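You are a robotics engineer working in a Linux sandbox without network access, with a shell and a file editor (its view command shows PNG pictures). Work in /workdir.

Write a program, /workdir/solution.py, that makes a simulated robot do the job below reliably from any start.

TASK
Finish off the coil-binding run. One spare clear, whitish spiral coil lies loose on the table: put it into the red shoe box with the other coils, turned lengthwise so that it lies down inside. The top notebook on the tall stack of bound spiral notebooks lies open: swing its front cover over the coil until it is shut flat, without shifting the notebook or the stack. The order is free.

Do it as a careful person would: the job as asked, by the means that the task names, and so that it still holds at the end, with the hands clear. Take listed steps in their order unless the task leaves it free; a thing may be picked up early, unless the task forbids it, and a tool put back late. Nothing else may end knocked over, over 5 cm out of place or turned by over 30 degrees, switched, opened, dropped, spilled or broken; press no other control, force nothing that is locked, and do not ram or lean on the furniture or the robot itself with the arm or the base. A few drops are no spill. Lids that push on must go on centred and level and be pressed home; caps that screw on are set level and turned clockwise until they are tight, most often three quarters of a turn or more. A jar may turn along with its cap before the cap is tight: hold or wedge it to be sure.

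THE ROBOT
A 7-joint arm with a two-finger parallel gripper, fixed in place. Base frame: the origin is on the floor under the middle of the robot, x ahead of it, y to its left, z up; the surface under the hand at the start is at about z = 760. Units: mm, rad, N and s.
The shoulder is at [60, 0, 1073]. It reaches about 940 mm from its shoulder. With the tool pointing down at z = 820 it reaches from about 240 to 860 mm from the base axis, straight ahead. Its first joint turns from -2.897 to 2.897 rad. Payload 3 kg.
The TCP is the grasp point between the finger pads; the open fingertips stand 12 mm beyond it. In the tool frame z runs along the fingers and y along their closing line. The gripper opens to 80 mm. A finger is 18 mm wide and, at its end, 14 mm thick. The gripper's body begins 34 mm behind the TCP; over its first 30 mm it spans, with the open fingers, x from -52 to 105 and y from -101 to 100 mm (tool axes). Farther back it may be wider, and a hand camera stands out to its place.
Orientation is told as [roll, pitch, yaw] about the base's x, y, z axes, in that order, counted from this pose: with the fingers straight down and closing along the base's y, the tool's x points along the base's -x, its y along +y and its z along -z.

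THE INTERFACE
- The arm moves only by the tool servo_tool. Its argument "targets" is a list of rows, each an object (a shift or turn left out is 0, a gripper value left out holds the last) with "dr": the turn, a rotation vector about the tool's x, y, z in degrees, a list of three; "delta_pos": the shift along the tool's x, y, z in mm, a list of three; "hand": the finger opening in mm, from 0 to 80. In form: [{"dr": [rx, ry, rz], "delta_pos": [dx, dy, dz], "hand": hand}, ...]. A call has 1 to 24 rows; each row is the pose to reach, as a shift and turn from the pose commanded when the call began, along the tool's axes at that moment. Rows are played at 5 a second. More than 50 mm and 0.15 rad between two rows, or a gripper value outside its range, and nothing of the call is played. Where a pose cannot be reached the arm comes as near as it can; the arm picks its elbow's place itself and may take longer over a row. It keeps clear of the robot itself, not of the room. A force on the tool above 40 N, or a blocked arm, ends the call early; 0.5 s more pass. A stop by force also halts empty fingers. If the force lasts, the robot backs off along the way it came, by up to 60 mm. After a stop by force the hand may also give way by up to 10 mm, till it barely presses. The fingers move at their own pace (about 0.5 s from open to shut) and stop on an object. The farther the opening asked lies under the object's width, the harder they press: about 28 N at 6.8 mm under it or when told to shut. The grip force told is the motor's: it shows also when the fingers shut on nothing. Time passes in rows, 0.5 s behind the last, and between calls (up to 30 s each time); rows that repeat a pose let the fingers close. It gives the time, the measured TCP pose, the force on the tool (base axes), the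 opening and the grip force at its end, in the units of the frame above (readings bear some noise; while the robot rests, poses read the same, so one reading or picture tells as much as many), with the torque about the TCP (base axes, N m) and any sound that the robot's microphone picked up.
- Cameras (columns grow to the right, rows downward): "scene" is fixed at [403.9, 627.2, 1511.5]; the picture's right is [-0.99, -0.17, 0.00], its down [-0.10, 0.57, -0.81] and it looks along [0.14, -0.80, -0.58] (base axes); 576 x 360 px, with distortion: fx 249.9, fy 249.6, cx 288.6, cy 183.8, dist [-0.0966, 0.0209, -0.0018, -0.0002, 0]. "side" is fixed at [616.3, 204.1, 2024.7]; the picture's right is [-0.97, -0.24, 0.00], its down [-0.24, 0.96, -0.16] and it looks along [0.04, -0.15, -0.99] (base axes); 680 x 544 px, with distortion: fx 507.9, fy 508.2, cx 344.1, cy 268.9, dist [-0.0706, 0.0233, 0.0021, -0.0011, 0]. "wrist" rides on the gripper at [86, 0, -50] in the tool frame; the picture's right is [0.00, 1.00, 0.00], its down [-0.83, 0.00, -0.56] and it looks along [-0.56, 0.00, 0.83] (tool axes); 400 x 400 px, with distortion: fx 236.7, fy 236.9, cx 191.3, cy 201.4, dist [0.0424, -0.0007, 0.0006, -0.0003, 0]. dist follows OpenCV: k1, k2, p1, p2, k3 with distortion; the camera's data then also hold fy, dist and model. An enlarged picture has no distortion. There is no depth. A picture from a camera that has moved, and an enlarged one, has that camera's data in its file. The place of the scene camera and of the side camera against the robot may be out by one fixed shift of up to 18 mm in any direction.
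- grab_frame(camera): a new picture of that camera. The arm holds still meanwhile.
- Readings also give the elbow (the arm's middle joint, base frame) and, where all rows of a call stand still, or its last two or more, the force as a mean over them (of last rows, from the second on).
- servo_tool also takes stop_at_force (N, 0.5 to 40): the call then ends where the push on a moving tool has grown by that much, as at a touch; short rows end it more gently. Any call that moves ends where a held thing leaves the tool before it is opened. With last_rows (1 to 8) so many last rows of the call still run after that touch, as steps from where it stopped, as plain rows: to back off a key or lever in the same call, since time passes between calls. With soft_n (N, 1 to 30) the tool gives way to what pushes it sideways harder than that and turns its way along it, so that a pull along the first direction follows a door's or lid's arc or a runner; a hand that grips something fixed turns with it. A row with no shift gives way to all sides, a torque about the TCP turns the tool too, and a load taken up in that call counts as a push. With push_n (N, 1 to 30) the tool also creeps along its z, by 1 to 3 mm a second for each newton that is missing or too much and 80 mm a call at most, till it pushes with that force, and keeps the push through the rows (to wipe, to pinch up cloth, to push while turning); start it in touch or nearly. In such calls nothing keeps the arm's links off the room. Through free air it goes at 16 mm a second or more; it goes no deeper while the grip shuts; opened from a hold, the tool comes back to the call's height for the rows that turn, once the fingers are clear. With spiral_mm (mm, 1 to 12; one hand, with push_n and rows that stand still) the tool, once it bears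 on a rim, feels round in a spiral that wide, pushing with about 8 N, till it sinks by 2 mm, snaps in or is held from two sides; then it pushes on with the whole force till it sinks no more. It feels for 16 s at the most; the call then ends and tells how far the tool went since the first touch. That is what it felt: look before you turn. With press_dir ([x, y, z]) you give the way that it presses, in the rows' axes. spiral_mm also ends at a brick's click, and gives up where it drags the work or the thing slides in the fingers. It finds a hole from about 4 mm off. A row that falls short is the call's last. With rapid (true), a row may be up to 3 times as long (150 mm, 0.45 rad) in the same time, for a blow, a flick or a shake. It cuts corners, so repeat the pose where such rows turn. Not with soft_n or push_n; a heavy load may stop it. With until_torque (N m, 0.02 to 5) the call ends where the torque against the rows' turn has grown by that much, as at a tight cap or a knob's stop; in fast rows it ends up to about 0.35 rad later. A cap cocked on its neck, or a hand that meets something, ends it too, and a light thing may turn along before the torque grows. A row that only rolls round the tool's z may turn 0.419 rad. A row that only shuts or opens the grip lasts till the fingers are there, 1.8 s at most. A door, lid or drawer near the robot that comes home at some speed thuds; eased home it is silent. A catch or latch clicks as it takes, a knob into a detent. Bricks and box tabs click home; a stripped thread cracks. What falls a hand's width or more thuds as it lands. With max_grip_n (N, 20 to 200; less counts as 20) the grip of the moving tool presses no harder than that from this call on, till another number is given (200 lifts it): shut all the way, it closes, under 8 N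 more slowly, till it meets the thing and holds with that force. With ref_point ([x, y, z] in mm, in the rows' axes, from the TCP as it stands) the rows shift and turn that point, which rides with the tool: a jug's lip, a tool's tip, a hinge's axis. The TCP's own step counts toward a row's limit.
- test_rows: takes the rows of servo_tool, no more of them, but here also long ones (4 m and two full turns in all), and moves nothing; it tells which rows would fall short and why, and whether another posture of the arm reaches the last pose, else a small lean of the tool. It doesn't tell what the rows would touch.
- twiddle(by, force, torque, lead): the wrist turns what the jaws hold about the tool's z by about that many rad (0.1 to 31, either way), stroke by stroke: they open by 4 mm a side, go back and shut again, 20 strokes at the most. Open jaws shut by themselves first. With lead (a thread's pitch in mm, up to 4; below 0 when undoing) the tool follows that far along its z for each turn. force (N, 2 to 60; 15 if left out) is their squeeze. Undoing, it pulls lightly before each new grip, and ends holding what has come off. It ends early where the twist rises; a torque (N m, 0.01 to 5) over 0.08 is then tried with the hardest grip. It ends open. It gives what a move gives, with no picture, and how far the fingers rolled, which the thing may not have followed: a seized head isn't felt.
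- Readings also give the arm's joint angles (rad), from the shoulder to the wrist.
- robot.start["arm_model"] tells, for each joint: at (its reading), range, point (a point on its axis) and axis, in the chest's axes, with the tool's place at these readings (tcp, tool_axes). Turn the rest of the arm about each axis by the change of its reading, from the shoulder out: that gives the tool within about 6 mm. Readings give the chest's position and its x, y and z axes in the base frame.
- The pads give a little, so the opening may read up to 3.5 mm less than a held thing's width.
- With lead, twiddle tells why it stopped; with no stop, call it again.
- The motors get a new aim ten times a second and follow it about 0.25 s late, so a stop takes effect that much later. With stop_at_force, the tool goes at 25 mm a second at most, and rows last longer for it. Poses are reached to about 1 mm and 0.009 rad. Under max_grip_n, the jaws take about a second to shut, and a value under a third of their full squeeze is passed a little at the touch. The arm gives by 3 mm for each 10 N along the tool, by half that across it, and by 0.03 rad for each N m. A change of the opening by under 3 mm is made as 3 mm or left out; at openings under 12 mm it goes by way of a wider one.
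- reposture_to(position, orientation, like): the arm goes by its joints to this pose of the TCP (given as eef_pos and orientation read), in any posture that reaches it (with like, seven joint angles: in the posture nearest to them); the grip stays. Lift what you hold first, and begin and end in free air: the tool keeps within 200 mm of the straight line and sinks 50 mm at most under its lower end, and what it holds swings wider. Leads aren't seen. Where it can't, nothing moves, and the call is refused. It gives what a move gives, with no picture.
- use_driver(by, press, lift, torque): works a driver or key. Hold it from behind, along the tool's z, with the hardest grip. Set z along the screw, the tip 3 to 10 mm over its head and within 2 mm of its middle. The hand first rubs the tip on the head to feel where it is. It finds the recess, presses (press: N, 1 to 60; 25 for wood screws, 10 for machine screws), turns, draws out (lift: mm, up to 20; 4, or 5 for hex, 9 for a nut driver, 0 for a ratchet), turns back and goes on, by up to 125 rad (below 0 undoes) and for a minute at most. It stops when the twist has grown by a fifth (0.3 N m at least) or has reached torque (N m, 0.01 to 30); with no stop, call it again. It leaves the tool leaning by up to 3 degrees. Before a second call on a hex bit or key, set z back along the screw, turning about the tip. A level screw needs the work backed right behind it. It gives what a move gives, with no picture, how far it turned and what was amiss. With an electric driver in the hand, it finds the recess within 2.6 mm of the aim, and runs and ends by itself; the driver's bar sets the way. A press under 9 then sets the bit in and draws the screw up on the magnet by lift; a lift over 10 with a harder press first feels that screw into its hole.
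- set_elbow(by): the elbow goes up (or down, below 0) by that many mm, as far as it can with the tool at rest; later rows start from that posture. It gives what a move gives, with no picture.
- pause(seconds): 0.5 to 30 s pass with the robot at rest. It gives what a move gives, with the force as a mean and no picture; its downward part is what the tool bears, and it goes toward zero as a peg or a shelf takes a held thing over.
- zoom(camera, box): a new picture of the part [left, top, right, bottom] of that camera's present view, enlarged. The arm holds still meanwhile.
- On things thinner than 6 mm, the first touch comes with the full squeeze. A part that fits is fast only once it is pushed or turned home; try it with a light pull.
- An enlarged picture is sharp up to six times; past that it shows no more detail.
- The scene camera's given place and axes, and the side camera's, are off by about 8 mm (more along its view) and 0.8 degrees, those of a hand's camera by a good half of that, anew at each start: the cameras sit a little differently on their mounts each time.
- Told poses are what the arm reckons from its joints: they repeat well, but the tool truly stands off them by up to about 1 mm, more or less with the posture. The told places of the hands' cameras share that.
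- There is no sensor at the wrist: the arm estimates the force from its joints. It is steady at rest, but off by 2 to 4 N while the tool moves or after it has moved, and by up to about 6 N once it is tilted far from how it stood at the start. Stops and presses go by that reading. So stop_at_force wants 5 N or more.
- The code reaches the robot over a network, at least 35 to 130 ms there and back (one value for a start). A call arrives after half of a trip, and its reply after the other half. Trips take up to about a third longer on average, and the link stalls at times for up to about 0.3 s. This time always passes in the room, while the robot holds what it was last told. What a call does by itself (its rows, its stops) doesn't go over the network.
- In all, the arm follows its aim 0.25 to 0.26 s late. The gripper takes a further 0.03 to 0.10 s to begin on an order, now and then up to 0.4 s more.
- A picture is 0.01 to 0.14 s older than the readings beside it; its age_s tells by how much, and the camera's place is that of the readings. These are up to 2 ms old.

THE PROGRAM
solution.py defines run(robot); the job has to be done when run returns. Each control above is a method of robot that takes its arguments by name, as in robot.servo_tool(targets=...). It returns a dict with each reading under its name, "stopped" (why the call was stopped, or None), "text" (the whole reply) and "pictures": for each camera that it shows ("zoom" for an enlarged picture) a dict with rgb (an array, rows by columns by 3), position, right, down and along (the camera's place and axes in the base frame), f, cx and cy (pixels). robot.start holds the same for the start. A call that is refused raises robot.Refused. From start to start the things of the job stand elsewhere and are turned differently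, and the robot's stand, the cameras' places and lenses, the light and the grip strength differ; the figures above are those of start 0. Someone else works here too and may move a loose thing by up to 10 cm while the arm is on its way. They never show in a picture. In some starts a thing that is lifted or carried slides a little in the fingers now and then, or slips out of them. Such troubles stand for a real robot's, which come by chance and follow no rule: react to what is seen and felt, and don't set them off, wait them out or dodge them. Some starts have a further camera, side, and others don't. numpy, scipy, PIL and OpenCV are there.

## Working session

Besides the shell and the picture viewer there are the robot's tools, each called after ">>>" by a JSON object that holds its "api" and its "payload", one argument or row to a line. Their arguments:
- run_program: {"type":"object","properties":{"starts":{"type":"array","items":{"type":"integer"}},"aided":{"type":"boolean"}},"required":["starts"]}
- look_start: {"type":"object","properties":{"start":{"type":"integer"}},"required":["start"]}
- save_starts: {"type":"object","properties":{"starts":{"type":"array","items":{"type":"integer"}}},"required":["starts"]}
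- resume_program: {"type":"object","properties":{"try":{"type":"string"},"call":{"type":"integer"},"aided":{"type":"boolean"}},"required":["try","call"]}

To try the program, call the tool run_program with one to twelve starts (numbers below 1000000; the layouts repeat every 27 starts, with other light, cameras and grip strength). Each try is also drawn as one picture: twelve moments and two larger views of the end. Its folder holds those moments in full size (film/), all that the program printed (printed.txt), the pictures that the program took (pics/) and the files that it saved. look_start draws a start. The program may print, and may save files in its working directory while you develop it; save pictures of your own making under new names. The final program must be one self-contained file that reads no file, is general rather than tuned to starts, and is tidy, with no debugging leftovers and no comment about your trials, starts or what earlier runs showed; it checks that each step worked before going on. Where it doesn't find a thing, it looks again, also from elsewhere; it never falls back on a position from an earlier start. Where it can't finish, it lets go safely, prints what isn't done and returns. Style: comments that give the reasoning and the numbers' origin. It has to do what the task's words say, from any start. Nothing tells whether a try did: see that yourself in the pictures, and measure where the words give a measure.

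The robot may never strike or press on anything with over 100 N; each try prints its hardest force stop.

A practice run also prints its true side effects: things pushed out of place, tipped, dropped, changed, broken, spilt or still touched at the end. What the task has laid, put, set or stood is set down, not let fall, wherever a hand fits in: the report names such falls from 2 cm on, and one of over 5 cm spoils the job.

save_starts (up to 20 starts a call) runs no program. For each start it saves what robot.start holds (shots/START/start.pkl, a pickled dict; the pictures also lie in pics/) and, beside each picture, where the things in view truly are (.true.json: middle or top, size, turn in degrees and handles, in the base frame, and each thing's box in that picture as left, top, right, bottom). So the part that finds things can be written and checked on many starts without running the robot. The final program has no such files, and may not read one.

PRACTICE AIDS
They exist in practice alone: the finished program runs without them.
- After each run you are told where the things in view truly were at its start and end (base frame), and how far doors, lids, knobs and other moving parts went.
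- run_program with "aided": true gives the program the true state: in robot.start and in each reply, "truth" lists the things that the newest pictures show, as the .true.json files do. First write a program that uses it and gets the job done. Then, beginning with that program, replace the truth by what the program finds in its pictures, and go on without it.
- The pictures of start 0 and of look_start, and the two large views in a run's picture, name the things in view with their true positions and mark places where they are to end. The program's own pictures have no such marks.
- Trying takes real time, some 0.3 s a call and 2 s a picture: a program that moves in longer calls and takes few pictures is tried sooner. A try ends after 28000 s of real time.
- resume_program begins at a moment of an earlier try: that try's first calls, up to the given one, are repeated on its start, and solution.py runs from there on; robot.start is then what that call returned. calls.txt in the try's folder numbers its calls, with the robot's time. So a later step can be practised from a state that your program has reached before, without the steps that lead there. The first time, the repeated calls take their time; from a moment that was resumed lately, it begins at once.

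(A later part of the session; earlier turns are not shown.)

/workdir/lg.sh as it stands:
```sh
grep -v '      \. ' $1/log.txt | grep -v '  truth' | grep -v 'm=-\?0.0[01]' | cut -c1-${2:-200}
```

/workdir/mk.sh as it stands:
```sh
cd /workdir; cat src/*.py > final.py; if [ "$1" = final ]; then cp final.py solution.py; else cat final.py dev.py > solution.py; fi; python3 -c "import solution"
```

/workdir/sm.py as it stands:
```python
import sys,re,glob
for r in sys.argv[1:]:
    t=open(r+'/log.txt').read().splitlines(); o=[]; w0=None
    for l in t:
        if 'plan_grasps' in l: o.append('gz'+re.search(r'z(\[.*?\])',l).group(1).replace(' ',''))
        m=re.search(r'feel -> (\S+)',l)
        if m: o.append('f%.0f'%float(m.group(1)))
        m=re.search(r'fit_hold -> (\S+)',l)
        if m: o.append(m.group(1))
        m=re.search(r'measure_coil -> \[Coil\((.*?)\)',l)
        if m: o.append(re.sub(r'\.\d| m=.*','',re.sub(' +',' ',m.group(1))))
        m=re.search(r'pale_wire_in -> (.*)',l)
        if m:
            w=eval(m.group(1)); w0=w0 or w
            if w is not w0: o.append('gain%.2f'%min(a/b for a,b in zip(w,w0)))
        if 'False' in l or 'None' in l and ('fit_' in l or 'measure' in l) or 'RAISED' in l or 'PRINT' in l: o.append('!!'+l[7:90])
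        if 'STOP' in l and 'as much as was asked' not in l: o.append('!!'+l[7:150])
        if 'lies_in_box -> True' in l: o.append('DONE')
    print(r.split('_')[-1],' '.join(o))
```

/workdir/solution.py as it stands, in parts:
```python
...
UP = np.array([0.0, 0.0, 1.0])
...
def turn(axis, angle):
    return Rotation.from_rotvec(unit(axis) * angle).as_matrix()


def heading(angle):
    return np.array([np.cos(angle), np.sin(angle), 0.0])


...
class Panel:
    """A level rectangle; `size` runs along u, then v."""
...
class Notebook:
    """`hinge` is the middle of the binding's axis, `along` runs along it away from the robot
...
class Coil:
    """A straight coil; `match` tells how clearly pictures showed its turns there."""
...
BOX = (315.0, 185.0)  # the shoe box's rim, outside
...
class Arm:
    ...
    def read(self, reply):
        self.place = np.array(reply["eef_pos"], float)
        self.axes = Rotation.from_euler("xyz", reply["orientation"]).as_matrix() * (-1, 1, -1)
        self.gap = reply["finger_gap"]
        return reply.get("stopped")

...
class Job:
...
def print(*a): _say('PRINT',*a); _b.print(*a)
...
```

>>> {"api": "run_program", "payload": {
  "starts": [54,55,56,57,58,59,60,61],
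  "aided": true
}}

```text
start 54: the program ran to its end; ended at 177 s after 114 calls; force stops 0; side effects: none; picture: runs/018_start54/film.png
truly, at the start (base frame, mm): binding coil middle [635.0, 288.0, 775.0], turned -1.0 degrees; shoe box middle [529.0, -109.0, 816.0], turned -14.0 degrees; notebook cover middle [853.0, 108.0, 1012.0], turned to 180.0 degrees (shut 0.0, open 180.0)
truly, at the end (base frame, mm): binding coil middle [570.0, -122.0, 778.0], turned -15.0 degrees; shoe box middle [529.0, -109.0, 816.0], turned -14.0 degrees; notebook cover middle [849.0, -118.0, 1028.0], turned to -0.0 degrees (shut 0.0, open 180.0); spiral notebook middle [849.0, -101.0, 1020.0], turned -91.0 degrees; spiral notebook middle [847.0, -97.0, 986.0], turned -91.0 degrees; spiral notebook middle [847.0, -135.0, 1003.0], turned 89.0 degrees; spiral notebook middle [844.0, -93.0, 952.0], turned -91.0 degrees; spiral notebook middle [845.0, -128.0, 969.0], turned 89.0 degrees; spiral notebook middle [842.0, -93.0, 919.0], turned -91.0 degrees; spiral notebook middle [842.0, -130.0, 936.0], turned 89.0 degrees; spiral notebook middle [840.0, -126.0, 902.0], turned 89.0 degrees; spiral notebook middle [839.0, -90.0, 885.0], turned -91.0 degrees; spiral notebook middle [837.0, -123.0, 869.0], turned 89.0 degrees; spiral notebook middle [837.0, -89.0, 852.0], turned -91.0 degrees; binding coil middle [552.0, -115.0, 778.0], turned -15.0 degrees; binding coil middle [594.0, -128.0, 778.0], turned -14.0 degrees
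truly, parts that move: notebook cover turns from 0 (shut) to 180 (open) degrees: 180 at the start, -0 to 180 on the way, -0 at the end
inject at 1
Moving the coil: the coil slipped out of the fingers.

start 55: the program ran to its end; ended at 177 s after 116 calls; force stops 0; side effects: none; picture: runs/018_start55/film.png
truly, at the start (base frame, mm): binding coil middle [635.0, 238.0, 775.0], turned -1.0 degrees; shoe box middle [413.0, -150.0, 816.0], turned -76.0 degrees; notebook cover middle [853.0, 58.0, 1012.0], turned to 180.0 degrees (shut 0.0, open 180.0)
truly, at the end (base frame, mm): binding coil middle [399.0, -110.0, 778.0], turned -75.0 degrees; shoe box middle [413.0, -150.0, 816.0], turned -76.0 degrees; notebook cover middle [849.0, -168.0, 1028.0], turned to -0.0 degrees (shut 0.0, open 180.0); spiral notebook middle [849.0, -151.0, 1020.0], turned -91.0 degrees; spiral notebook middle [847.0, -147.0, 986.0], turned -91.0 degrees; spiral notebook middle [847.0, -185.0, 1003.0], turned 89.0 degrees; binding coil middle [399.0, -82.0, 778.0], turned -76.0 degrees; spiral notebook middle [844.0, -143.0, 952.0], turned -91.0 degrees; spiral notebook middle [845.0, -178.0, 969.0], turned 89.0 degrees; binding coil middle [407.0, -153.0, 778.0], turned -85.0 degrees; binding coil middle [421.0, -178.0, 778.0], turned -79.0 degrees; binding coil middle [427.0, -215.0, 778.0], turned -76.0 degrees; spiral notebook middle [842.0, -143.0, 919.0], turned -91.0 degrees; spiral notebook middle [842.0, -180.0, 936.0], turned 89.0 degrees
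truly, parts that move: notebook cover turns from 0 (shut) to 180 (open) degrees: 180 at the start, -0 to 180 on the way, -0 at the end
inject at 2
Moving the coil: the coil slipped out of the fingers.

start 56: the program ran to its end; ended at 123 s after 78 calls; force stops 0; side effects: coil was dropped, not set down; binding coil was let fall 22 cm into its place; picture: runs/018_start56/film.png
truly, at the start (base frame, mm): binding coil middle [635.0, 388.0, 775.0], turned -1.0 degrees; shoe box middle [383.0, -157.0, 816.0], turned -135.0 degrees; notebook cover middle [853.0, 208.0, 1012.0], turned to 180.0 degrees (shut 0.0, open 180.0)
truly, at the end (base frame, mm): binding coil middle [352.0, -178.0, 779.0], turned -134.0 degrees; shoe box middle [383.0, -157.0, 816.0], turned -135.0 degrees; notebook cover middle [849.0, -18.0, 1028.0], turned to -0.0 degrees (shut 0.0, open 180.0); binding coil middle [432.0, -113.0, 778.0], turned -135.0 degrees; spiral notebook middle [847.0, -35.0, 1003.0], turned 89.0 degrees; binding coil middle [397.0, -139.0, 778.0], turned -135.0 degrees; spiral notebook middle [849.0, -1.0, 1020.0], turned -91.0 degrees; binding coil middle [371.0, -175.0, 778.0], turned -135.0 degrees; spiral notebook middle [845.0, -28.0, 969.0], turned 89.0 degrees; spiral notebook middle [847.0, 3.0, 986.0], turned -91.0 degrees
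truly, parts that move: notebook cover turns from 0 (shut) to 180 (open) degrees: 180 at the start, -0 to 180 on the way, -0 at the end; punch lever turns from 0 (shut) to 62 (open) degrees: -0 at the start, -0 to -0 on the way, -0 at the end; chad drawer slides from 0 (shut) to 120 (open) mm: 0 at the start, 0 to 0 on the way, 0 at the end
inject at 5
Moving the coil: the coil slipped out of the fingers.

start 57: the program ran to its end; ended at 181 s after 119 calls; force stops 0; side effects: none; picture: runs/018_start57/film.png
truly, at the start (base frame, mm): binding coil middle [635.0, 338.0, 775.0], turned -1.0 degrees; shoe box middle [372.0, -24.0, 816.0], turned -71.0 degrees; notebook cover middle [853.0, 158.0, 1012.0], turned to 180.0 degrees (shut 0.0, open 180.0)
truly, at the end (base frame, mm): binding coil middle [353.0, 19.0, 778.0], turned -67.0 degrees; shoe box middle [372.0, -24.0, 816.0], turned -71.0 degrees; notebook cover middle [849.0, -68.0, 1028.0], turned to -0.0 degrees (shut 0.0, open 180.0); binding coil middle [351.0, 48.0, 778.0], turned -71.0 degrees; binding coil middle [364.0, -9.0, 778.0], turned -71.0 degrees; binding coil middle [380.0, -39.0, 778.0], turned -71.0 degrees; binding coil middle [386.0, -75.0, 778.0], turned -71.0 degrees
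truly, parts that move: notebook cover turns from 0 (shut) to 180 (open) degrees: 180 at the start, -0 to 180 on the way, -0 at the end
inject at 4
Moving the coil: the coil slipped out of the fingers.

start 58: the program ran to its end; ended at 129 s after 81 calls; force stops 0; side effects: coil was dropped, not set down; binding coil was let fall 10 cm into its place; picture: runs/018_start58/film.png
truly, at the start (base frame, mm): binding coil middle [635.0, 338.0, 775.0], turned -1.0 degrees; shoe box middle [398.0, -207.0, 816.0], turned -34.0 degrees; notebook cover middle [853.0, 158.0, 1012.0], turned to 180.0 degrees (shut 0.0, open 180.0)
truly, at the end (base frame, mm): binding coil middle [361.0, -187.0, 778.0], turned -31.0 degrees; shoe box middle [398.0, -207.0, 816.0], turned -34.0 degrees; notebook cover middle [849.0, -68.0, 1028.0], turned to -0.0 degrees (shut 0.0, open 180.0); spiral notebook middle [847.0, -85.0, 1003.0], turned 89.0 degrees; spiral notebook middle [849.0, -50.0, 1020.0], turned -91.0 degrees; spiral notebook middle [845.0, -78.0, 969.0], turned 89.0 degrees; spiral notebook middle [847.0, -47.0, 986.0], turned -91.0 degrees; binding coil middle [416.0, -216.0, 778.0], turned -34.0 degrees; binding coil middle [449.0, -245.0, 778.0], turned -34.0 degrees; binding coil middle [379.0, -199.0, 778.0], turned -34.0 degrees; spiral notebook middle [842.0, -79.0, 936.0], turned 89.0 degrees; spiral notebook middle [844.0, -43.0, 952.0], turned -91.0 degrees; binding coil middle [343.0, -164.0, 778.0], turned -34.0 degrees
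truly, parts that move: notebook cover turns from 0 (shut) to 180 (open) degrees: 180 at the start, -0 to 180 on the way, -0 at the end; punch lever turns from 0 (shut) to 62 (open) degrees: -0 at the start, -0 to -0 on the way, -0 at the end
inject at 6
Moving the coil: the coil slipped out of the fingers.

start 59: the program ran to its end; ended at 244 s after 167 calls; force stops 0; side effects: binding coil was let fall 2 cm into its place; picture: runs/018_start59/film.png
truly, at the start (base frame, mm): binding coil middle [688.0, -210.0, 775.0], turned -46.0 degrees; shoe box middle [265.0, -394.0, 816.0], turned -76.0 degrees; notebook cover middle [715.0, -491.0, 1012.0], turned to 180.0 degrees (shut 0.0, open 180.0)
truly, at the end (base frame, mm): binding coil middle [261.0, -357.0, 777.0], turned -78.0 degrees; shoe box middle [269.0, -399.0, 816.0], turned -76.0 degrees; notebook cover middle [552.0, -648.0, 1028.0], turned to -0.0 degrees (shut 0.0, open 180.0); spiral notebook middle [565.0, -636.0, 1020.0], turned -136.0 degrees; spiral notebook middle [539.0, -659.0, 1003.0], turned 44.0 degrees; spiral notebook middle [566.0, -632.0, 986.0], turned -136.0 degrees; spiral notebook middle [542.0, -653.0, 969.0], turned 44.0 degrees; spiral notebook middle [567.0, -627.0, 952.0], turned -136.0 degrees; spiral notebook middle [540.0, -652.0, 936.0], turned 44.0 degrees; spiral notebook middle [565.0, -626.0, 919.0], turned -136.0 degrees; spiral notebook middle [541.0, -648.0, 902.0], turned 44.0 degrees; spiral notebook middle [565.0, -621.0, 885.0], turned -136.0 degrees; binding coil middle [276.0, -415.0, 778.0], turned -76.0 degrees; binding coil middle [264.0, -383.0, 778.0], turned -76.0 degrees; binding coil middle [281.0, -458.0,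 778.0], turned -76.0 degrees; binding coil middle [254.0, -332.0, 778.0], turned -76.0 degrees
truly, parts that move: notebook cover turns from 0 (shut) to 180 (open) degrees: 180 at the start, -0 to 180 on the way, -0 at the end
inject at 4
Moving the coil: the coil slipped out of the fingers.

start 60: the program ran to its end; ended at 126 s after 78 calls; force stops 0; side effects: coil was dropped, not set down; binding coil was let fall 25 cm into its place; picture: runs/018_start60/film.png
truly, at the start (base frame, mm): binding coil middle [635.0, 338.0, 775.0], turned -1.0 degrees; shoe box middle [439.0, -80.0, 816.0], turned -138.0 degrees; notebook cover middle [853.0, 158.0, 1012.0], turned to 180.0 degrees (shut 0.0, open 180.0)
truly, at the end (base frame, mm): binding coil middle [430.0, -77.0, 778.0], turned 42.0 degrees; shoe box middle [439.0, -80.0, 816.0], turned -138.0 degrees; notebook cover middle [849.0, -68.0, 1028.0], turned to -0.0 degrees (shut 0.0, open 180.0); spiral notebook middle [849.0, -51.0, 1020.0], turned -91.0 degrees; spiral notebook middle [847.0, -47.0, 986.0], turned -91.0 degrees; spiral notebook middle [847.0, -85.0, 1003.0], turned 89.0 degrees; binding coil middle [490.0, -38.0, 778.0], turned -138.0 degrees; spiral notebook middle [845.0, -78.0, 969.0], turned 89.0 degrees; spiral notebook middle [844.0, -43.0, 952.0], turned -91.0 degrees; binding coil middle [456.0, -60.0, 778.0], turned -138.0 degrees; binding coil middle [449.0, -76.0, 778.0], turned 42.0 degrees; spiral notebook middle [842.0, -80.0, 936.0], turned 89.0 degrees; spiral notebook middle [842.0, -43.0, 919.0], turned -91.0 degrees
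truly, parts that move: notebook cover turns from 0 (shut) to 180 (open) degrees: 180 at the start, -0 to 180 on the way, -0 at the end; punch lever turns from 0 (shut) to 62 (open) degrees: -0 at the start, -0 to -0 on the way, -0 at the end
inject at 5
Moving the coil: the coil slipped out of the fingers.

start 61: the program ran to its end; ended at 179 s after 115 calls; force stops 0; side effects: none; picture: runs/018_start61/film.png
truly, at the start (base frame, mm): binding coil middle [635.0, 338.0, 775.0], turned -1.0 degrees; shoe box middle [368.0, -190.0, 816.0], turned -40.0 degrees; notebook cover middle [853.0, 158.0, 1012.0], turned to 180.0 degrees (shut 0.0, open 180.0)
truly, at the end (base frame, mm): binding coil middle [334.0, -162.0, 778.0], turned -41.0 degrees; shoe box middle [368.0, -190.0, 816.0], turned -40.0 degrees; notebook cover middle [836.0, -98.0, 1028.0], turned to -0.0 degrees (shut 0.0, open 180.0); spiral notebook middle [833.0, -81.0, 1020.0], turned -81.0 degrees; spiral notebook middle [837.0, -110.0, 1003.0], turned 97.0 degrees; binding coil middle [383.0, -198.0, 778.0], turned -40.0 degrees; binding coil middle [412.0, -230.0, 778.0], turned -40.0 degrees; binding coil middle [352.0, -179.0, 778.0], turned -40.0 degrees; binding coil middle [320.0, -149.0, 778.0], turned -41.0 degrees; spiral notebook middle [846.0, -50.0, 986.0], turned -90.0 degrees; spiral notebook middle [845.0, -81.0, 969.0], turned 89.0 degrees
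truly, parts that move: notebook cover turns from 0 (shut) to 180 (open) degrees: 180 at the start, -0 to 180 on the way, -0 at the end; punch lever turns from 0 (shut) to 62 (open) degrees: -0 at the start, -0 to -0 on the way, -0 at the end
inject at 1
Moving the coil: the coil slipped out of the fingers.
```

```bash
cd /workdir && python3 sm.py runs/018_start59 runs/018_start57 runs/018_start55; sh lg.sh runs/018_start59 170 | grep -v 'fit_panel\|mount\|fit_coil\|guess_box' | awk '/slipped/{p=1} p' | head -50
```

```text
start59 f0 [ 688 -209 773] 44° el 0 gz[0.04,-0.27,-0.96] f1 f4 !!PRINT inject at 4 H(5,10°,-0,0°) H(6,10°,1,0°) H(6,9°,1,-1°) !!lay_in RAISED Trouble('the coil slipped out of the fingers') !!PRINT Moving the coil: the coil slipped out of the fingers. gain0.95 [ 437 -272 851] 23° el -33 gz[-0.28,-0.36,-0.89] f1 f0 H(5,7°,-1,0°) H(6,9°,-0,-0°) H(5,8°,-1,0°) H(2,10°,1,1°) H(1,10°,0,1°) H(2,9°,0,0°) f0 f15 None !!fit_hold -> None gain0.99 [ 239 -353 838] 22° el -10 gz[0.06,-0.21,-0.97] f1 f1 H(1,13°,-1,1°) H(1,13°,-0,1°) H(1,13°,-1,1°) H(2,12°,1,0°) H(2,13°,1,-0°) H(2,13°,1,-0°) f1 f1 f9 H(2,9°,1,-0°) gain1.67
start57 f2 [634 339 774] 89° el 0 gz[0.22,-0.16,-0.96] f1 f4 !!PRINT inject at 4 H(5,9°,2,-0°) H(9,6°,2,-0°) H(5,9°,3,-1°) !!lay_in RAISED Trouble('the coil slipped out of the fingers') !!PRINT Moving the coil: the coil slipped out of the fingers. gain0.93 [495. 164 774] 20° el 0 gz[-0.15,-0.05,-0.99] f1 f0 H(2,6°,1,-0°) H(1,6°,1,0°) H(2,4°,1,0°) H(2,5°,1,1°) H(2,5°,1,1°) H(1,4°,2,0°) f1 f10 H(2,4°,2,1°) gain1.52
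start55 f1 [635 238 774] 89° el 0 gz[0.22,-0.16,-0.96] f1 f4 !!PRINT inject at 2 H(6,9°,0,0°) !!lay_in RAISED Trouble('the coil slipped out of the fingers') !!PRINT Moving the coil: the coil slipped out of the fingers. gain1.00 [628 245 774] 89° el 0 gz[0.22,-0.16,-0.96] f1 f4 H(6,10°,1,0°) H(11,6°,1,-0°) H(6,9°,1,0°) H(6,10°,0,1°) H(7,9°,0,0°) H(7,9°,0,-0°) f1 f10 H(7,6°,0,0°) gain1.74
 106.2 lay_in RAISED Trouble('the coil slipped out of the fingers')
 106.2 PRINT Moving the coil: the coil slipped out of the fingers.
 108.7 let_go -> None
 115.3 fit_box -> Panel([ 263.4 -393.6  872. ] 14.4°)
 115.3 pale_wire_in -> [13.960000038146973, 14.520000457763672, 14.460000038146973, 14.489999771118164]
 121.5 pale_coils -> [Coil([ 437.2 -272.9  851.8] 23.3° el -33.2 m=0.26), Coil([ 446.2 -269.1  845.3] 23.2° el -33.1 m=0.26)]
 121.5 measure_coil -> [Coil([ 437.2 -272.9  851.8] 23.3° el -33.2 m=0.26), [V, V]]
 126.0 plan_grasps -> [[[ 360.4 -306.   906.7], R(x[0.82, 0.39, -0.41] z[-0.28, -0.36, -0.89])], [[ 360.4 -306.   906.7], R(x[0.81, 0.41, -0.42] z[-0.21, -0.46, -0.86])]]
 132.4 still_there -> True
 133.7 still_there -> True
 137.0 feel -> 0.92
 137.0 still_there -> True
 139.3 feel -> 0.40
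 143.6 pick -> True
 143.6 plan_drop -> [[ 346.  -328.3  815.2], R(x[-0.95, -0.32, -0.0] z[-0.12, 0.37, -0.92])]
 143.6 fit_hold -> H(5,7°,-1,0°)
 146.5 fit_hold -> H(6,9°,-0,-0°)
 148.2 fit_hold -> H(5,8°,-1,0°)
 155.3 fit_hold -> H(2,10°,1,1°)
 158.1 fit_hold -> H(1,10°,0,1°)
 158.1 unmoved -> True
 160.4 fit_hold -> H(2,9°,0,0°)
 164.9 feel -> 0.32
 166.1    STOP ['lower'] [345.4, -327.9, 820.9] stopped in row 1: the force on the tool changed by as much as was asked; the commanded pose now lies on the row's line, as
 167.1    STOP ['lower'] [346.3, -328.9, 820.6] stopped in row 1: the force on the tool changed by as much as was asked; the commanded pose now lies on the row's line, as
 167.1 feel -> 15.39
 167.1 fit_hold -> None
 169.8 lay_in -> None
 173.5 let_go -> None
 180.5 fit_box -> Panel([ 270.9 -400.2  872. ] 13.5°)
 180.5 pale_wire_in -> [28.31999969482422, 24.1200008392334, 17.760000228881836, 11.300000190734863]
 185.6 pale_coils -> [Coil([ 239.1 -353.4  838.5] 22.2° el -10.6 m=0.28), Coil([ 239.5 -353.2  838.5] 22.2° el -10.5 m=0.28)]
 185.6 measure_coil -> [Coil([ 239.1 -353.4  838.5] 22.2° el -10.6 m=0.28), [V, V]]
 190.2 plan_grasps -> [[[ 148.1 -390.5  856.9], R(x[0.91, 0.41, -0.03] z[0.06, -0.21, -0.97])], [[ 148.1 -390.5  856.9], R(x[0.9, 0.43, -0.04] z[0.11, -0.32, -0.94])]]
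 195.0 still_there -> True
 196.2 still_there -> True
 199.5 feel -> 1.13
 199.5 still_there -> True
 201.8 feel -> 0.52
 205.9 pick -> True
 205.9 plan_drop -> [[ 354.5 -336.2  815.2], R(x[-0.95, -0.3, -0.0] z[-0.12, 0.37, -0.92])]
 205.9 fit_hold -> H(1,13°,-1,1°)
 208.7 fit_hold -> H(1,13°,-0,1°)
 210.2 fit_hold -> H(1,13°,-1,1°)
 217.1 fit_hold -> H(2,12°,1,0°)
 219.5 fit_hold -> H(2,13°,1,-0°)
 219.5 unmoved -> True
 222.3 fit_hold -> H(2,13°,1,-0°)
 226.8 feel -> 0.76
 228.0 feel -> 0.51
```

```bash
cd /workdir && cat > inj4.py <<'E'

def _rng(job):
    if not hasattr(job,'_r'): job._r=np.random.default_rng(int(job.arm.robot.start['pictures']['wrist']['rgb'].sum()))
    return job._r
def _off(job,what):
    r=_rng(job); d=r.choice([12,25,50,95])*heading(r.uniform(0,6.28)); a=r.choice([0,1])*r.uniform(-0.3,0.3)
    print('inject',what,d.round(),round(a*57)); return d,a
_pick=Job.pick
def _bad_pick(job,coil,views):
    if not hasattr(job,'_p'):
        job._p=1; d,a=_off(job,'coil'); coil=Coil(coil.middle+d,turn(UP,a)@coil.direction)
    return _pick(job,coil,views)
Job.pick=_bad_pick
_lay=Job.lay_in
def _bad_lay(job):
    if not hasattr(job,'_l'):
        job._l=1; d,a=_off(job,'box'); job.box=Panel(job.box.middle+d,job.box.angle+a,BOX)
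    return _lay(job)
Job.lay_in=_bad_lay
_sw=Job.swing_cover
def _bad_sw(job):
    if not hasattr(job,'_s'):
        job._s=1; d,a=_off(job,'book'); job.book=Notebook(job.book.hinge+d,turn(UP,a/2)@job.book.outward)
    return _sw(job)
Job.swing_cover=_bad_sw
E
sh mk.sh && cat inj4.py >> solution.py
```

```text
(no output)
```

>>> {"api": "run_program", "payload": {
  "starts": [54,55,56,59,62,63],
  "aided": true
}}

```text
start 54: the program ran to its end; ended at 172 s after 111 calls; force stops 0; side effects: none; picture: runs/019_start54/film.png
truly, at the start (base frame, mm): binding coil middle [635.0, 288.0, 775.0], turned -1.0 degrees; shoe box middle [529.0, -109.0, 816.0], turned -14.0 degrees; notebook cover middle [853.0, 108.0, 1012.0], turned to 180.0 degrees (shut 0.0, open 180.0)
truly, at the end (base frame, mm): binding coil middle [577.0, -125.0, 778.0], turned -17.0 degrees; shoe box middle [529.0, -109.0, 816.0], turned -15.0 degrees; notebook cover middle [848.0, -123.0, 1028.0], turned to -0.0 degrees (shut 0.0, open 180.0); spiral notebook middle [848.0, -106.0, 1020.0], turned -90.0 degrees; spiral notebook middle [847.0, -98.0, 986.0], turned -91.0 degrees; spiral notebook middle [847.0, -135.0, 1003.0], turned 89.0 degrees; spiral notebook middle [844.0, -93.0, 952.0], turned -91.0 degrees; spiral notebook middle [845.0, -129.0, 969.0], turned 89.0 degrees; spiral notebook middle [842.0, -93.0, 919.0], turned -91.0 degrees; spiral notebook middle [842.0, -130.0, 936.0], turned 89.0 degrees; spiral notebook middle [840.0, -126.0, 902.0], turned 89.0 degrees; spiral notebook middle [839.0, -90.0, 885.0], turned -91.0 degrees; spiral notebook middle [837.0, -123.0, 869.0], turned 89.0 degrees; spiral notebook middle [837.0, -89.0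, 852.0], turned -91.0 degrees; binding coil middle [546.0, -110.0, 778.0], turned -16.0 degrees; binding coil middle [596.0, -131.0, 778.0], turned -16.0 degrees
truly, parts that move: notebook cover turns from 0 (shut) to 180 (open) degrees: 180 at the start, -0 to 180 on the way, -0 at the end
inject book [-6. 10.  0.] -4
inject coil [ 60. -74.   0.] 0
inject box [10. -7.  0.] 3

start 55: the program ran to its end; ended at 183 s after 125 calls; force stops 0; side effects: none; picture: runs/019_start55/film.png
truly, at the start (base frame, mm): binding coil middle [635.0, 238.0, 775.0], turned -1.0 degrees; shoe box middle [413.0, -150.0, 816.0], turned -76.0 degrees; notebook cover middle [853.0, 58.0, 1012.0], turned to 180.0 degrees (shut 0.0, open 180.0)
truly, at the end (base frame, mm): binding coil middle [399.0, -109.0, 778.0], turned -76.0 degrees; shoe box middle [413.0, -150.0, 816.0], turned -76.0 degrees; notebook cover middle [849.0, -168.0, 1028.0], turned to -0.0 degrees (shut 0.0, open 180.0); spiral notebook middle [849.0, -151.0, 1020.0], turned -91.0 degrees; spiral notebook middle [847.0, -147.0, 986.0], turned -91.0 degrees; spiral notebook middle [847.0, -185.0, 1003.0], turned 89.0 degrees; binding coil middle [399.0, -81.0, 778.0], turned -76.0 degrees; spiral notebook middle [844.0, -143.0, 952.0], turned -91.0 degrees; spiral notebook middle [845.0, -178.0, 969.0], turned 89.0 degrees; binding coil middle [408.0, -153.0, 778.0], turned -84.0 degrees; binding coil middle [422.0, -177.0, 778.0], turned -78.0 degrees; binding coil middle [425.0, -209.0, 778.0], turned -77.0 degrees; spiral notebook middle [842.0, -143.0, 919.0], turned -91.0 degrees; spiral notebook middle [842.0, -180.0, 936.0], turned 89.0 degrees
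truly, parts that move: notebook cover turns from 0 (shut) to 180 (open) degrees: 180 at the start, -0 to 180 on the way, -0 at the end
inject book [-50.   5.   0.] 0
Swinging the cover: it is not where it was seen.
inject coil [-47. -16.   0.] 0
inject box [46. 19.  0.] 1

start 56: the program ran to its end; ended at 188 s after 125 calls; force stops 0; side effects: none; picture: runs/019_start56/film.png
truly, at the start (base frame, mm): binding coil middle [635.0, 388.0, 775.0], turned -1.0 degrees; shoe box middle [383.0, -157.0, 816.0], turned -135.0 degrees; notebook cover middle [853.0, 208.0, 1012.0], turned to 180.0 degrees (shut 0.0, open 180.0)
truly, at the end (base frame, mm): binding coil middle [346.0, -189.0, 778.0], turned -137.0 degrees; shoe box middle [383.0, -157.0, 816.0], turned -135.0 degrees; notebook cover middle [849.0, -18.0, 1028.0], turned to -0.0 degrees (shut 0.0, open 180.0); binding coil middle [434.0, -111.0, 778.0], turned -135.0 degrees; spiral notebook middle [847.0, -35.0, 1003.0], turned 89.0 degrees; binding coil middle [399.0, -137.0, 778.0], turned -135.0 degrees; spiral notebook middle [849.0, -1.0, 1020.0], turned -91.0 degrees; binding coil middle [367.0, -173.0, 778.0], turned -137.0 degrees; spiral notebook middle [845.0, -28.0, 969.0], turned 89.0 degrees; spiral notebook middle [847.0, 3.0, 986.0], turned -91.0 degrees
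truly, parts that move: notebook cover turns from 0 (shut) to 180 (open) degrees: 180 at the start, -0 to 180 on the way, -0 at the end; punch lever turns from 0 (shut) to 62 (open) degrees: -0 at the start, -0 to -0 on the way, -0 at the end; chad drawer slides from 0 (shut) to 120 (open) mm: 0 at the start, 0 to 0 on the way, 0 at the end
inject book [-29. -90.   0.] 0
Swinging the cover: it is not where it was seen.
inject coil [ 43. -85.   0.] 0
inject box [-39. -32.   0.] -3

start 59: the program ran to its end; ended at 183 s after 125 calls; force stops 0; side effects: none; picture: runs/019_start59/film.png
truly, at the start (base frame, mm): binding coil middle [688.0, -210.0, 775.0], turned -46.0 degrees; shoe box middle [265.0, -394.0, 816.0], turned -76.0 degrees; notebook cover middle [715.0, -491.0, 1012.0], turned to 180.0 degrees (shut 0.0, open 180.0)
truly, at the end (base frame, mm): binding coil middle [251.0, -353.0, 778.0], turned -75.0 degrees; shoe box middle [265.0, -394.0, 816.0], turned -76.0 degrees; notebook cover middle [552.0, -648.0, 1028.0], turned to -0.0 degrees (shut 0.0, open 180.0); spiral notebook middle [565.0, -636.0, 1020.0], turned -136.0 degrees; spiral notebook middle [539.0, -659.0, 1003.0], turned 44.0 degrees; spiral notebook middle [566.0, -632.0, 986.0], turned -136.0 degrees; spiral notebook middle [542.0, -653.0, 969.0], turned 44.0 degrees; spiral notebook middle [567.0, -627.0, 952.0], turned -136.0 degrees; spiral notebook middle [540.0, -652.0, 936.0], turned 44.0 degrees; spiral notebook middle [565.0, -626.0, 919.0], turned -136.0 degrees; spiral notebook middle [541.0, -648.0, 902.0], turned 44.0 degrees; binding coil middle [274.0, -421.0, 778.0], turned -78.0 degrees; spiral notebook middle [565.0, -621.0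, 885.0], turned -136.0 degrees; binding coil middle [259.0, -396.0, 778.0], turned -84.0 degrees; binding coil middle [278.0, -453.0, 778.0], turned -76.0 degrees; binding coil middle [252.0, -325.0, 778.0], turned -76.0 degrees
truly, parts that move: notebook cover turns from 0 (shut) to 180 (open) degrees: 180 at the start, -0 to 180 on the way, -0 at the end; punch lever turns from 0 (shut) to 62 (open) degrees: -0 at the start, -0 to -0 on the way, -0 at the end
inject book [-38. -32.   0.] 0
Swinging the cover: it is not where it was seen.
inject coil [49. -9.  0.] 0
inject box [ 24. -44.   0.] 4

start 62: the program ran to its end; ended at 198 s after 125 calls; force stops 0; side effects: none; picture: runs/019_start62/film.png
truly, at the start (base frame, mm): binding coil middle [635.0, 238.0, 775.0], turned -1.0 degrees; shoe box middle [418.0, -168.0, 816.0], turned -19.0 degrees; notebook cover middle [853.0, 58.0, 1012.0], turned to 180.0 degrees (shut 0.0, open 180.0)
truly, at the end (base frame, mm): binding coil middle [389.0, -159.0, 778.0], turned -20.0 degrees; shoe box middle [418.0, -168.0, 816.0], turned -19.0 degrees; notebook cover middle [849.0, -168.0, 1028.0], turned to -0.0 degrees (shut 0.0, open 180.0); spiral notebook middle [849.0, -151.0, 1020.0], turned -91.0 degrees; spiral notebook middle [847.0, -147.0, 986.0], turned -91.0 degrees; spiral notebook middle [847.0, -185.0, 1003.0], turned 89.0 degrees; spiral notebook middle [845.0, -178.0, 969.0], turned 89.0 degrees; spiral notebook middle [844.0, -143.0, 952.0], turned -91.0 degrees; binding coil middle [443.0, -172.0, 778.0], turned -20.0 degrees; binding coil middle [473.0, -190.0, 778.0], turned -19.0 degrees; binding coil middle [414.0, -171.0, 778.0], turned -25.0 degrees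; spiral notebook middle [842.0, -180.0, 936.0], turned 89.0 degrees; spiral notebook middle [842.0, -143.0, 919.0], turned -91.0 degrees; binding coil middle [352.0, -143.0, 778.0], turned -20.0 degrees
truly, parts that move: notebook cover turns from 0 (shut) to 180 (open) degrees: 180 at the start, -0 to 180 on the way, -0 at the end
inject book [-12. -22.   0.] -15
Swinging the cover: it is not where it was seen.
inject coil [-52. -80.   0.] 0
inject box [ -2. -12.   0.] 3

start 63: the program ran to its end; ended at 192 s after 131 calls; force stops 0; side effects: none; picture: runs/019_start63/film.png
truly, at the start (base frame, mm): binding coil middle [635.0, 338.0, 775.0], turned -1.0 degrees; shoe box middle [410.0, -34.0, 816.0], turned -96.0 degrees; notebook cover middle [853.0, 158.0, 1012.0], turned to 180.0 degrees (shut 0.0, open 180.0)
truly, at the end (base frame, mm): binding coil middle [406.0, -69.0, 781.0], turned -98.0 degrees; shoe box middle [411.0, -34.0, 816.0], turned -96.0 degrees; notebook cover middle [849.0, -68.0, 1028.0], turned to -0.0 degrees (shut 0.0, open 180.0); binding coil middle [422.0, 40.0, 778.0], turned -96.0 degrees; binding coil middle [411.0, -8.0, 778.0], turned -96.0 degrees; spiral notebook middle [849.0, -50.0, 1020.0], turned -91.0 degrees; binding coil middle [409.0, -58.0, 778.0], turned -97.0 degrees; spiral notebook middle [847.0, -47.0, 986.0], turned -91.0 degrees
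truly, parts that move: notebook cover turns from 0 (shut) to 180 (open) degrees: 180 at the start, -0 to 180 on the way, -0 at the end
inject book [25. -3.  0.] 16
Swinging the cover: it is not where it was seen.
inject coil [ 35. -36.   0.] 0
inject box [93. 18.  0.] 0
```

```bash
cd /workdir && sh mk.sh final && (python3 -m pyflakes solution.py 2>&1 || true) && awk 'length>100{print FILENAME": "FNR}' solution.py; python3 - <<'E'
import ast,re
s=open('/workdir/solution.py').read(); t=ast.parse(s)
names=[n.name for n in ast.walk(t) if isinstance(n,(ast.FunctionDef,ast.ClassDef))]+[x.id for n in t.body if isinstance(n,ast.Assign) for tt in n.targets for x in ast.walk(tt) if isinstance(x,ast.Name)]
print([n for n in names if len(re.findall(r'\b'+n+r'\b',s))<2])
print(len(s.splitlines()), re.findall(r'\n\n\n\n',s), re.findall(r'(?i)\b(trial|start \d|run \d|debug|open\()',s))
E
grep -n -B3 '^# ---- ' solution.py | head -60; tail -c 200 solution.py | cat -A | tail -3
```

```text
python3.13: No module named pyflakes
['run']
1140 [] ['trial', 'trial', 'trial', 'trial', 'trial', 'trial', 'trial', 'trial']
18-SHOULDER = np.array([60.0, 0.0, 1073.0])
19-
20-
21:# ---- Geometry
--
71-    return start + best.x * steps
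72-
73-
74:# ---- Pictures
--
186-        mount[:] = fit.x * likely
187-
188-
189:# ---- Finding shapes on level planes
--
333-    return np.all((edges > 0.4).reshape(2, 2).any(0)) and seen.near(panel, slack)
334-
335-
336:# ---- Finding the notebook
--
403-    return False
404-
405-
406:# ---- Finding the coil
--
549-    return ndimage.binary_opening(~bare, np.ones((5, 5)))  # paper strips are narrower
550-
551-
552:# ---- Finding the box
--
604-    return box.distance(coil.middle) == 0 and coil.ends()[:, 2].max() < box.middle[2] - below_rim
605-
606-
607:# ---- The arm
--
713-        return View(picture, self.mount)
714-
715-
716:# ---- Poses of the hand
--
828-    return min(options, key=lambda option: option[0])[1:]
829-
830-
831:# ---- The job
            print(f"Not done: {what} ({trouble}).")$
            with contextlib.suppress(Trouble, robot.Refused):$
                job.let_go()$
```

```bash
cd /workdir && sed -i 's/\btrial\b/other/g' src/*.py && grep -n '\bother\b' src/*.py | grep -v '#\|"""' | cut -c1-150; sh mk.sh final && awk 'length>100{print FILENAME": "FNR}' solution.py
```

```text
src/c_view.py:95:    def meet(other):
src/c_view.py:97:        poses = [v.pose(other) for v in views]
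src/d_find.py:90:    def near(self, other, slack):
src/d_find.py:92:        turned = 200 * abs(self.u @ other.v)
src/d_find.py:93:        return max(np.linalg.norm(self.middle - other.middle), turned) < slack
src/d_find.py:130:            other = moved(change)
src/d_find.py:131:            out, distance, _ = (np.array(part)[side_of] for part in zip(*other.sides()))
src/d_find.py:132:            points = on_sight(eye, found, other.middle[2])
src/d_find.py:133:            return np.sum((points - other.middle) * out, 1) - distance
src/e2_coil.py:128:                       key=lambda other: helix_match(close_ups, other))
```

```bash
cd /workdir && sed -i '95,97s/\bother\b/candidate/' src/c_view.py && sed -i '130,133s/\bother\b/shifted/' src/d_find.py && sed -i '128s/\bother\b/candidate/g' src/e2_coil.py && sh mk.sh final && awk 'length>100{print FILENAME": "FNR}' solution.py; md5sum solution.py; cp solution.py cand2.py
```

```text
eebf08bea31514a76b204bb0728a3dff  solution.py
```

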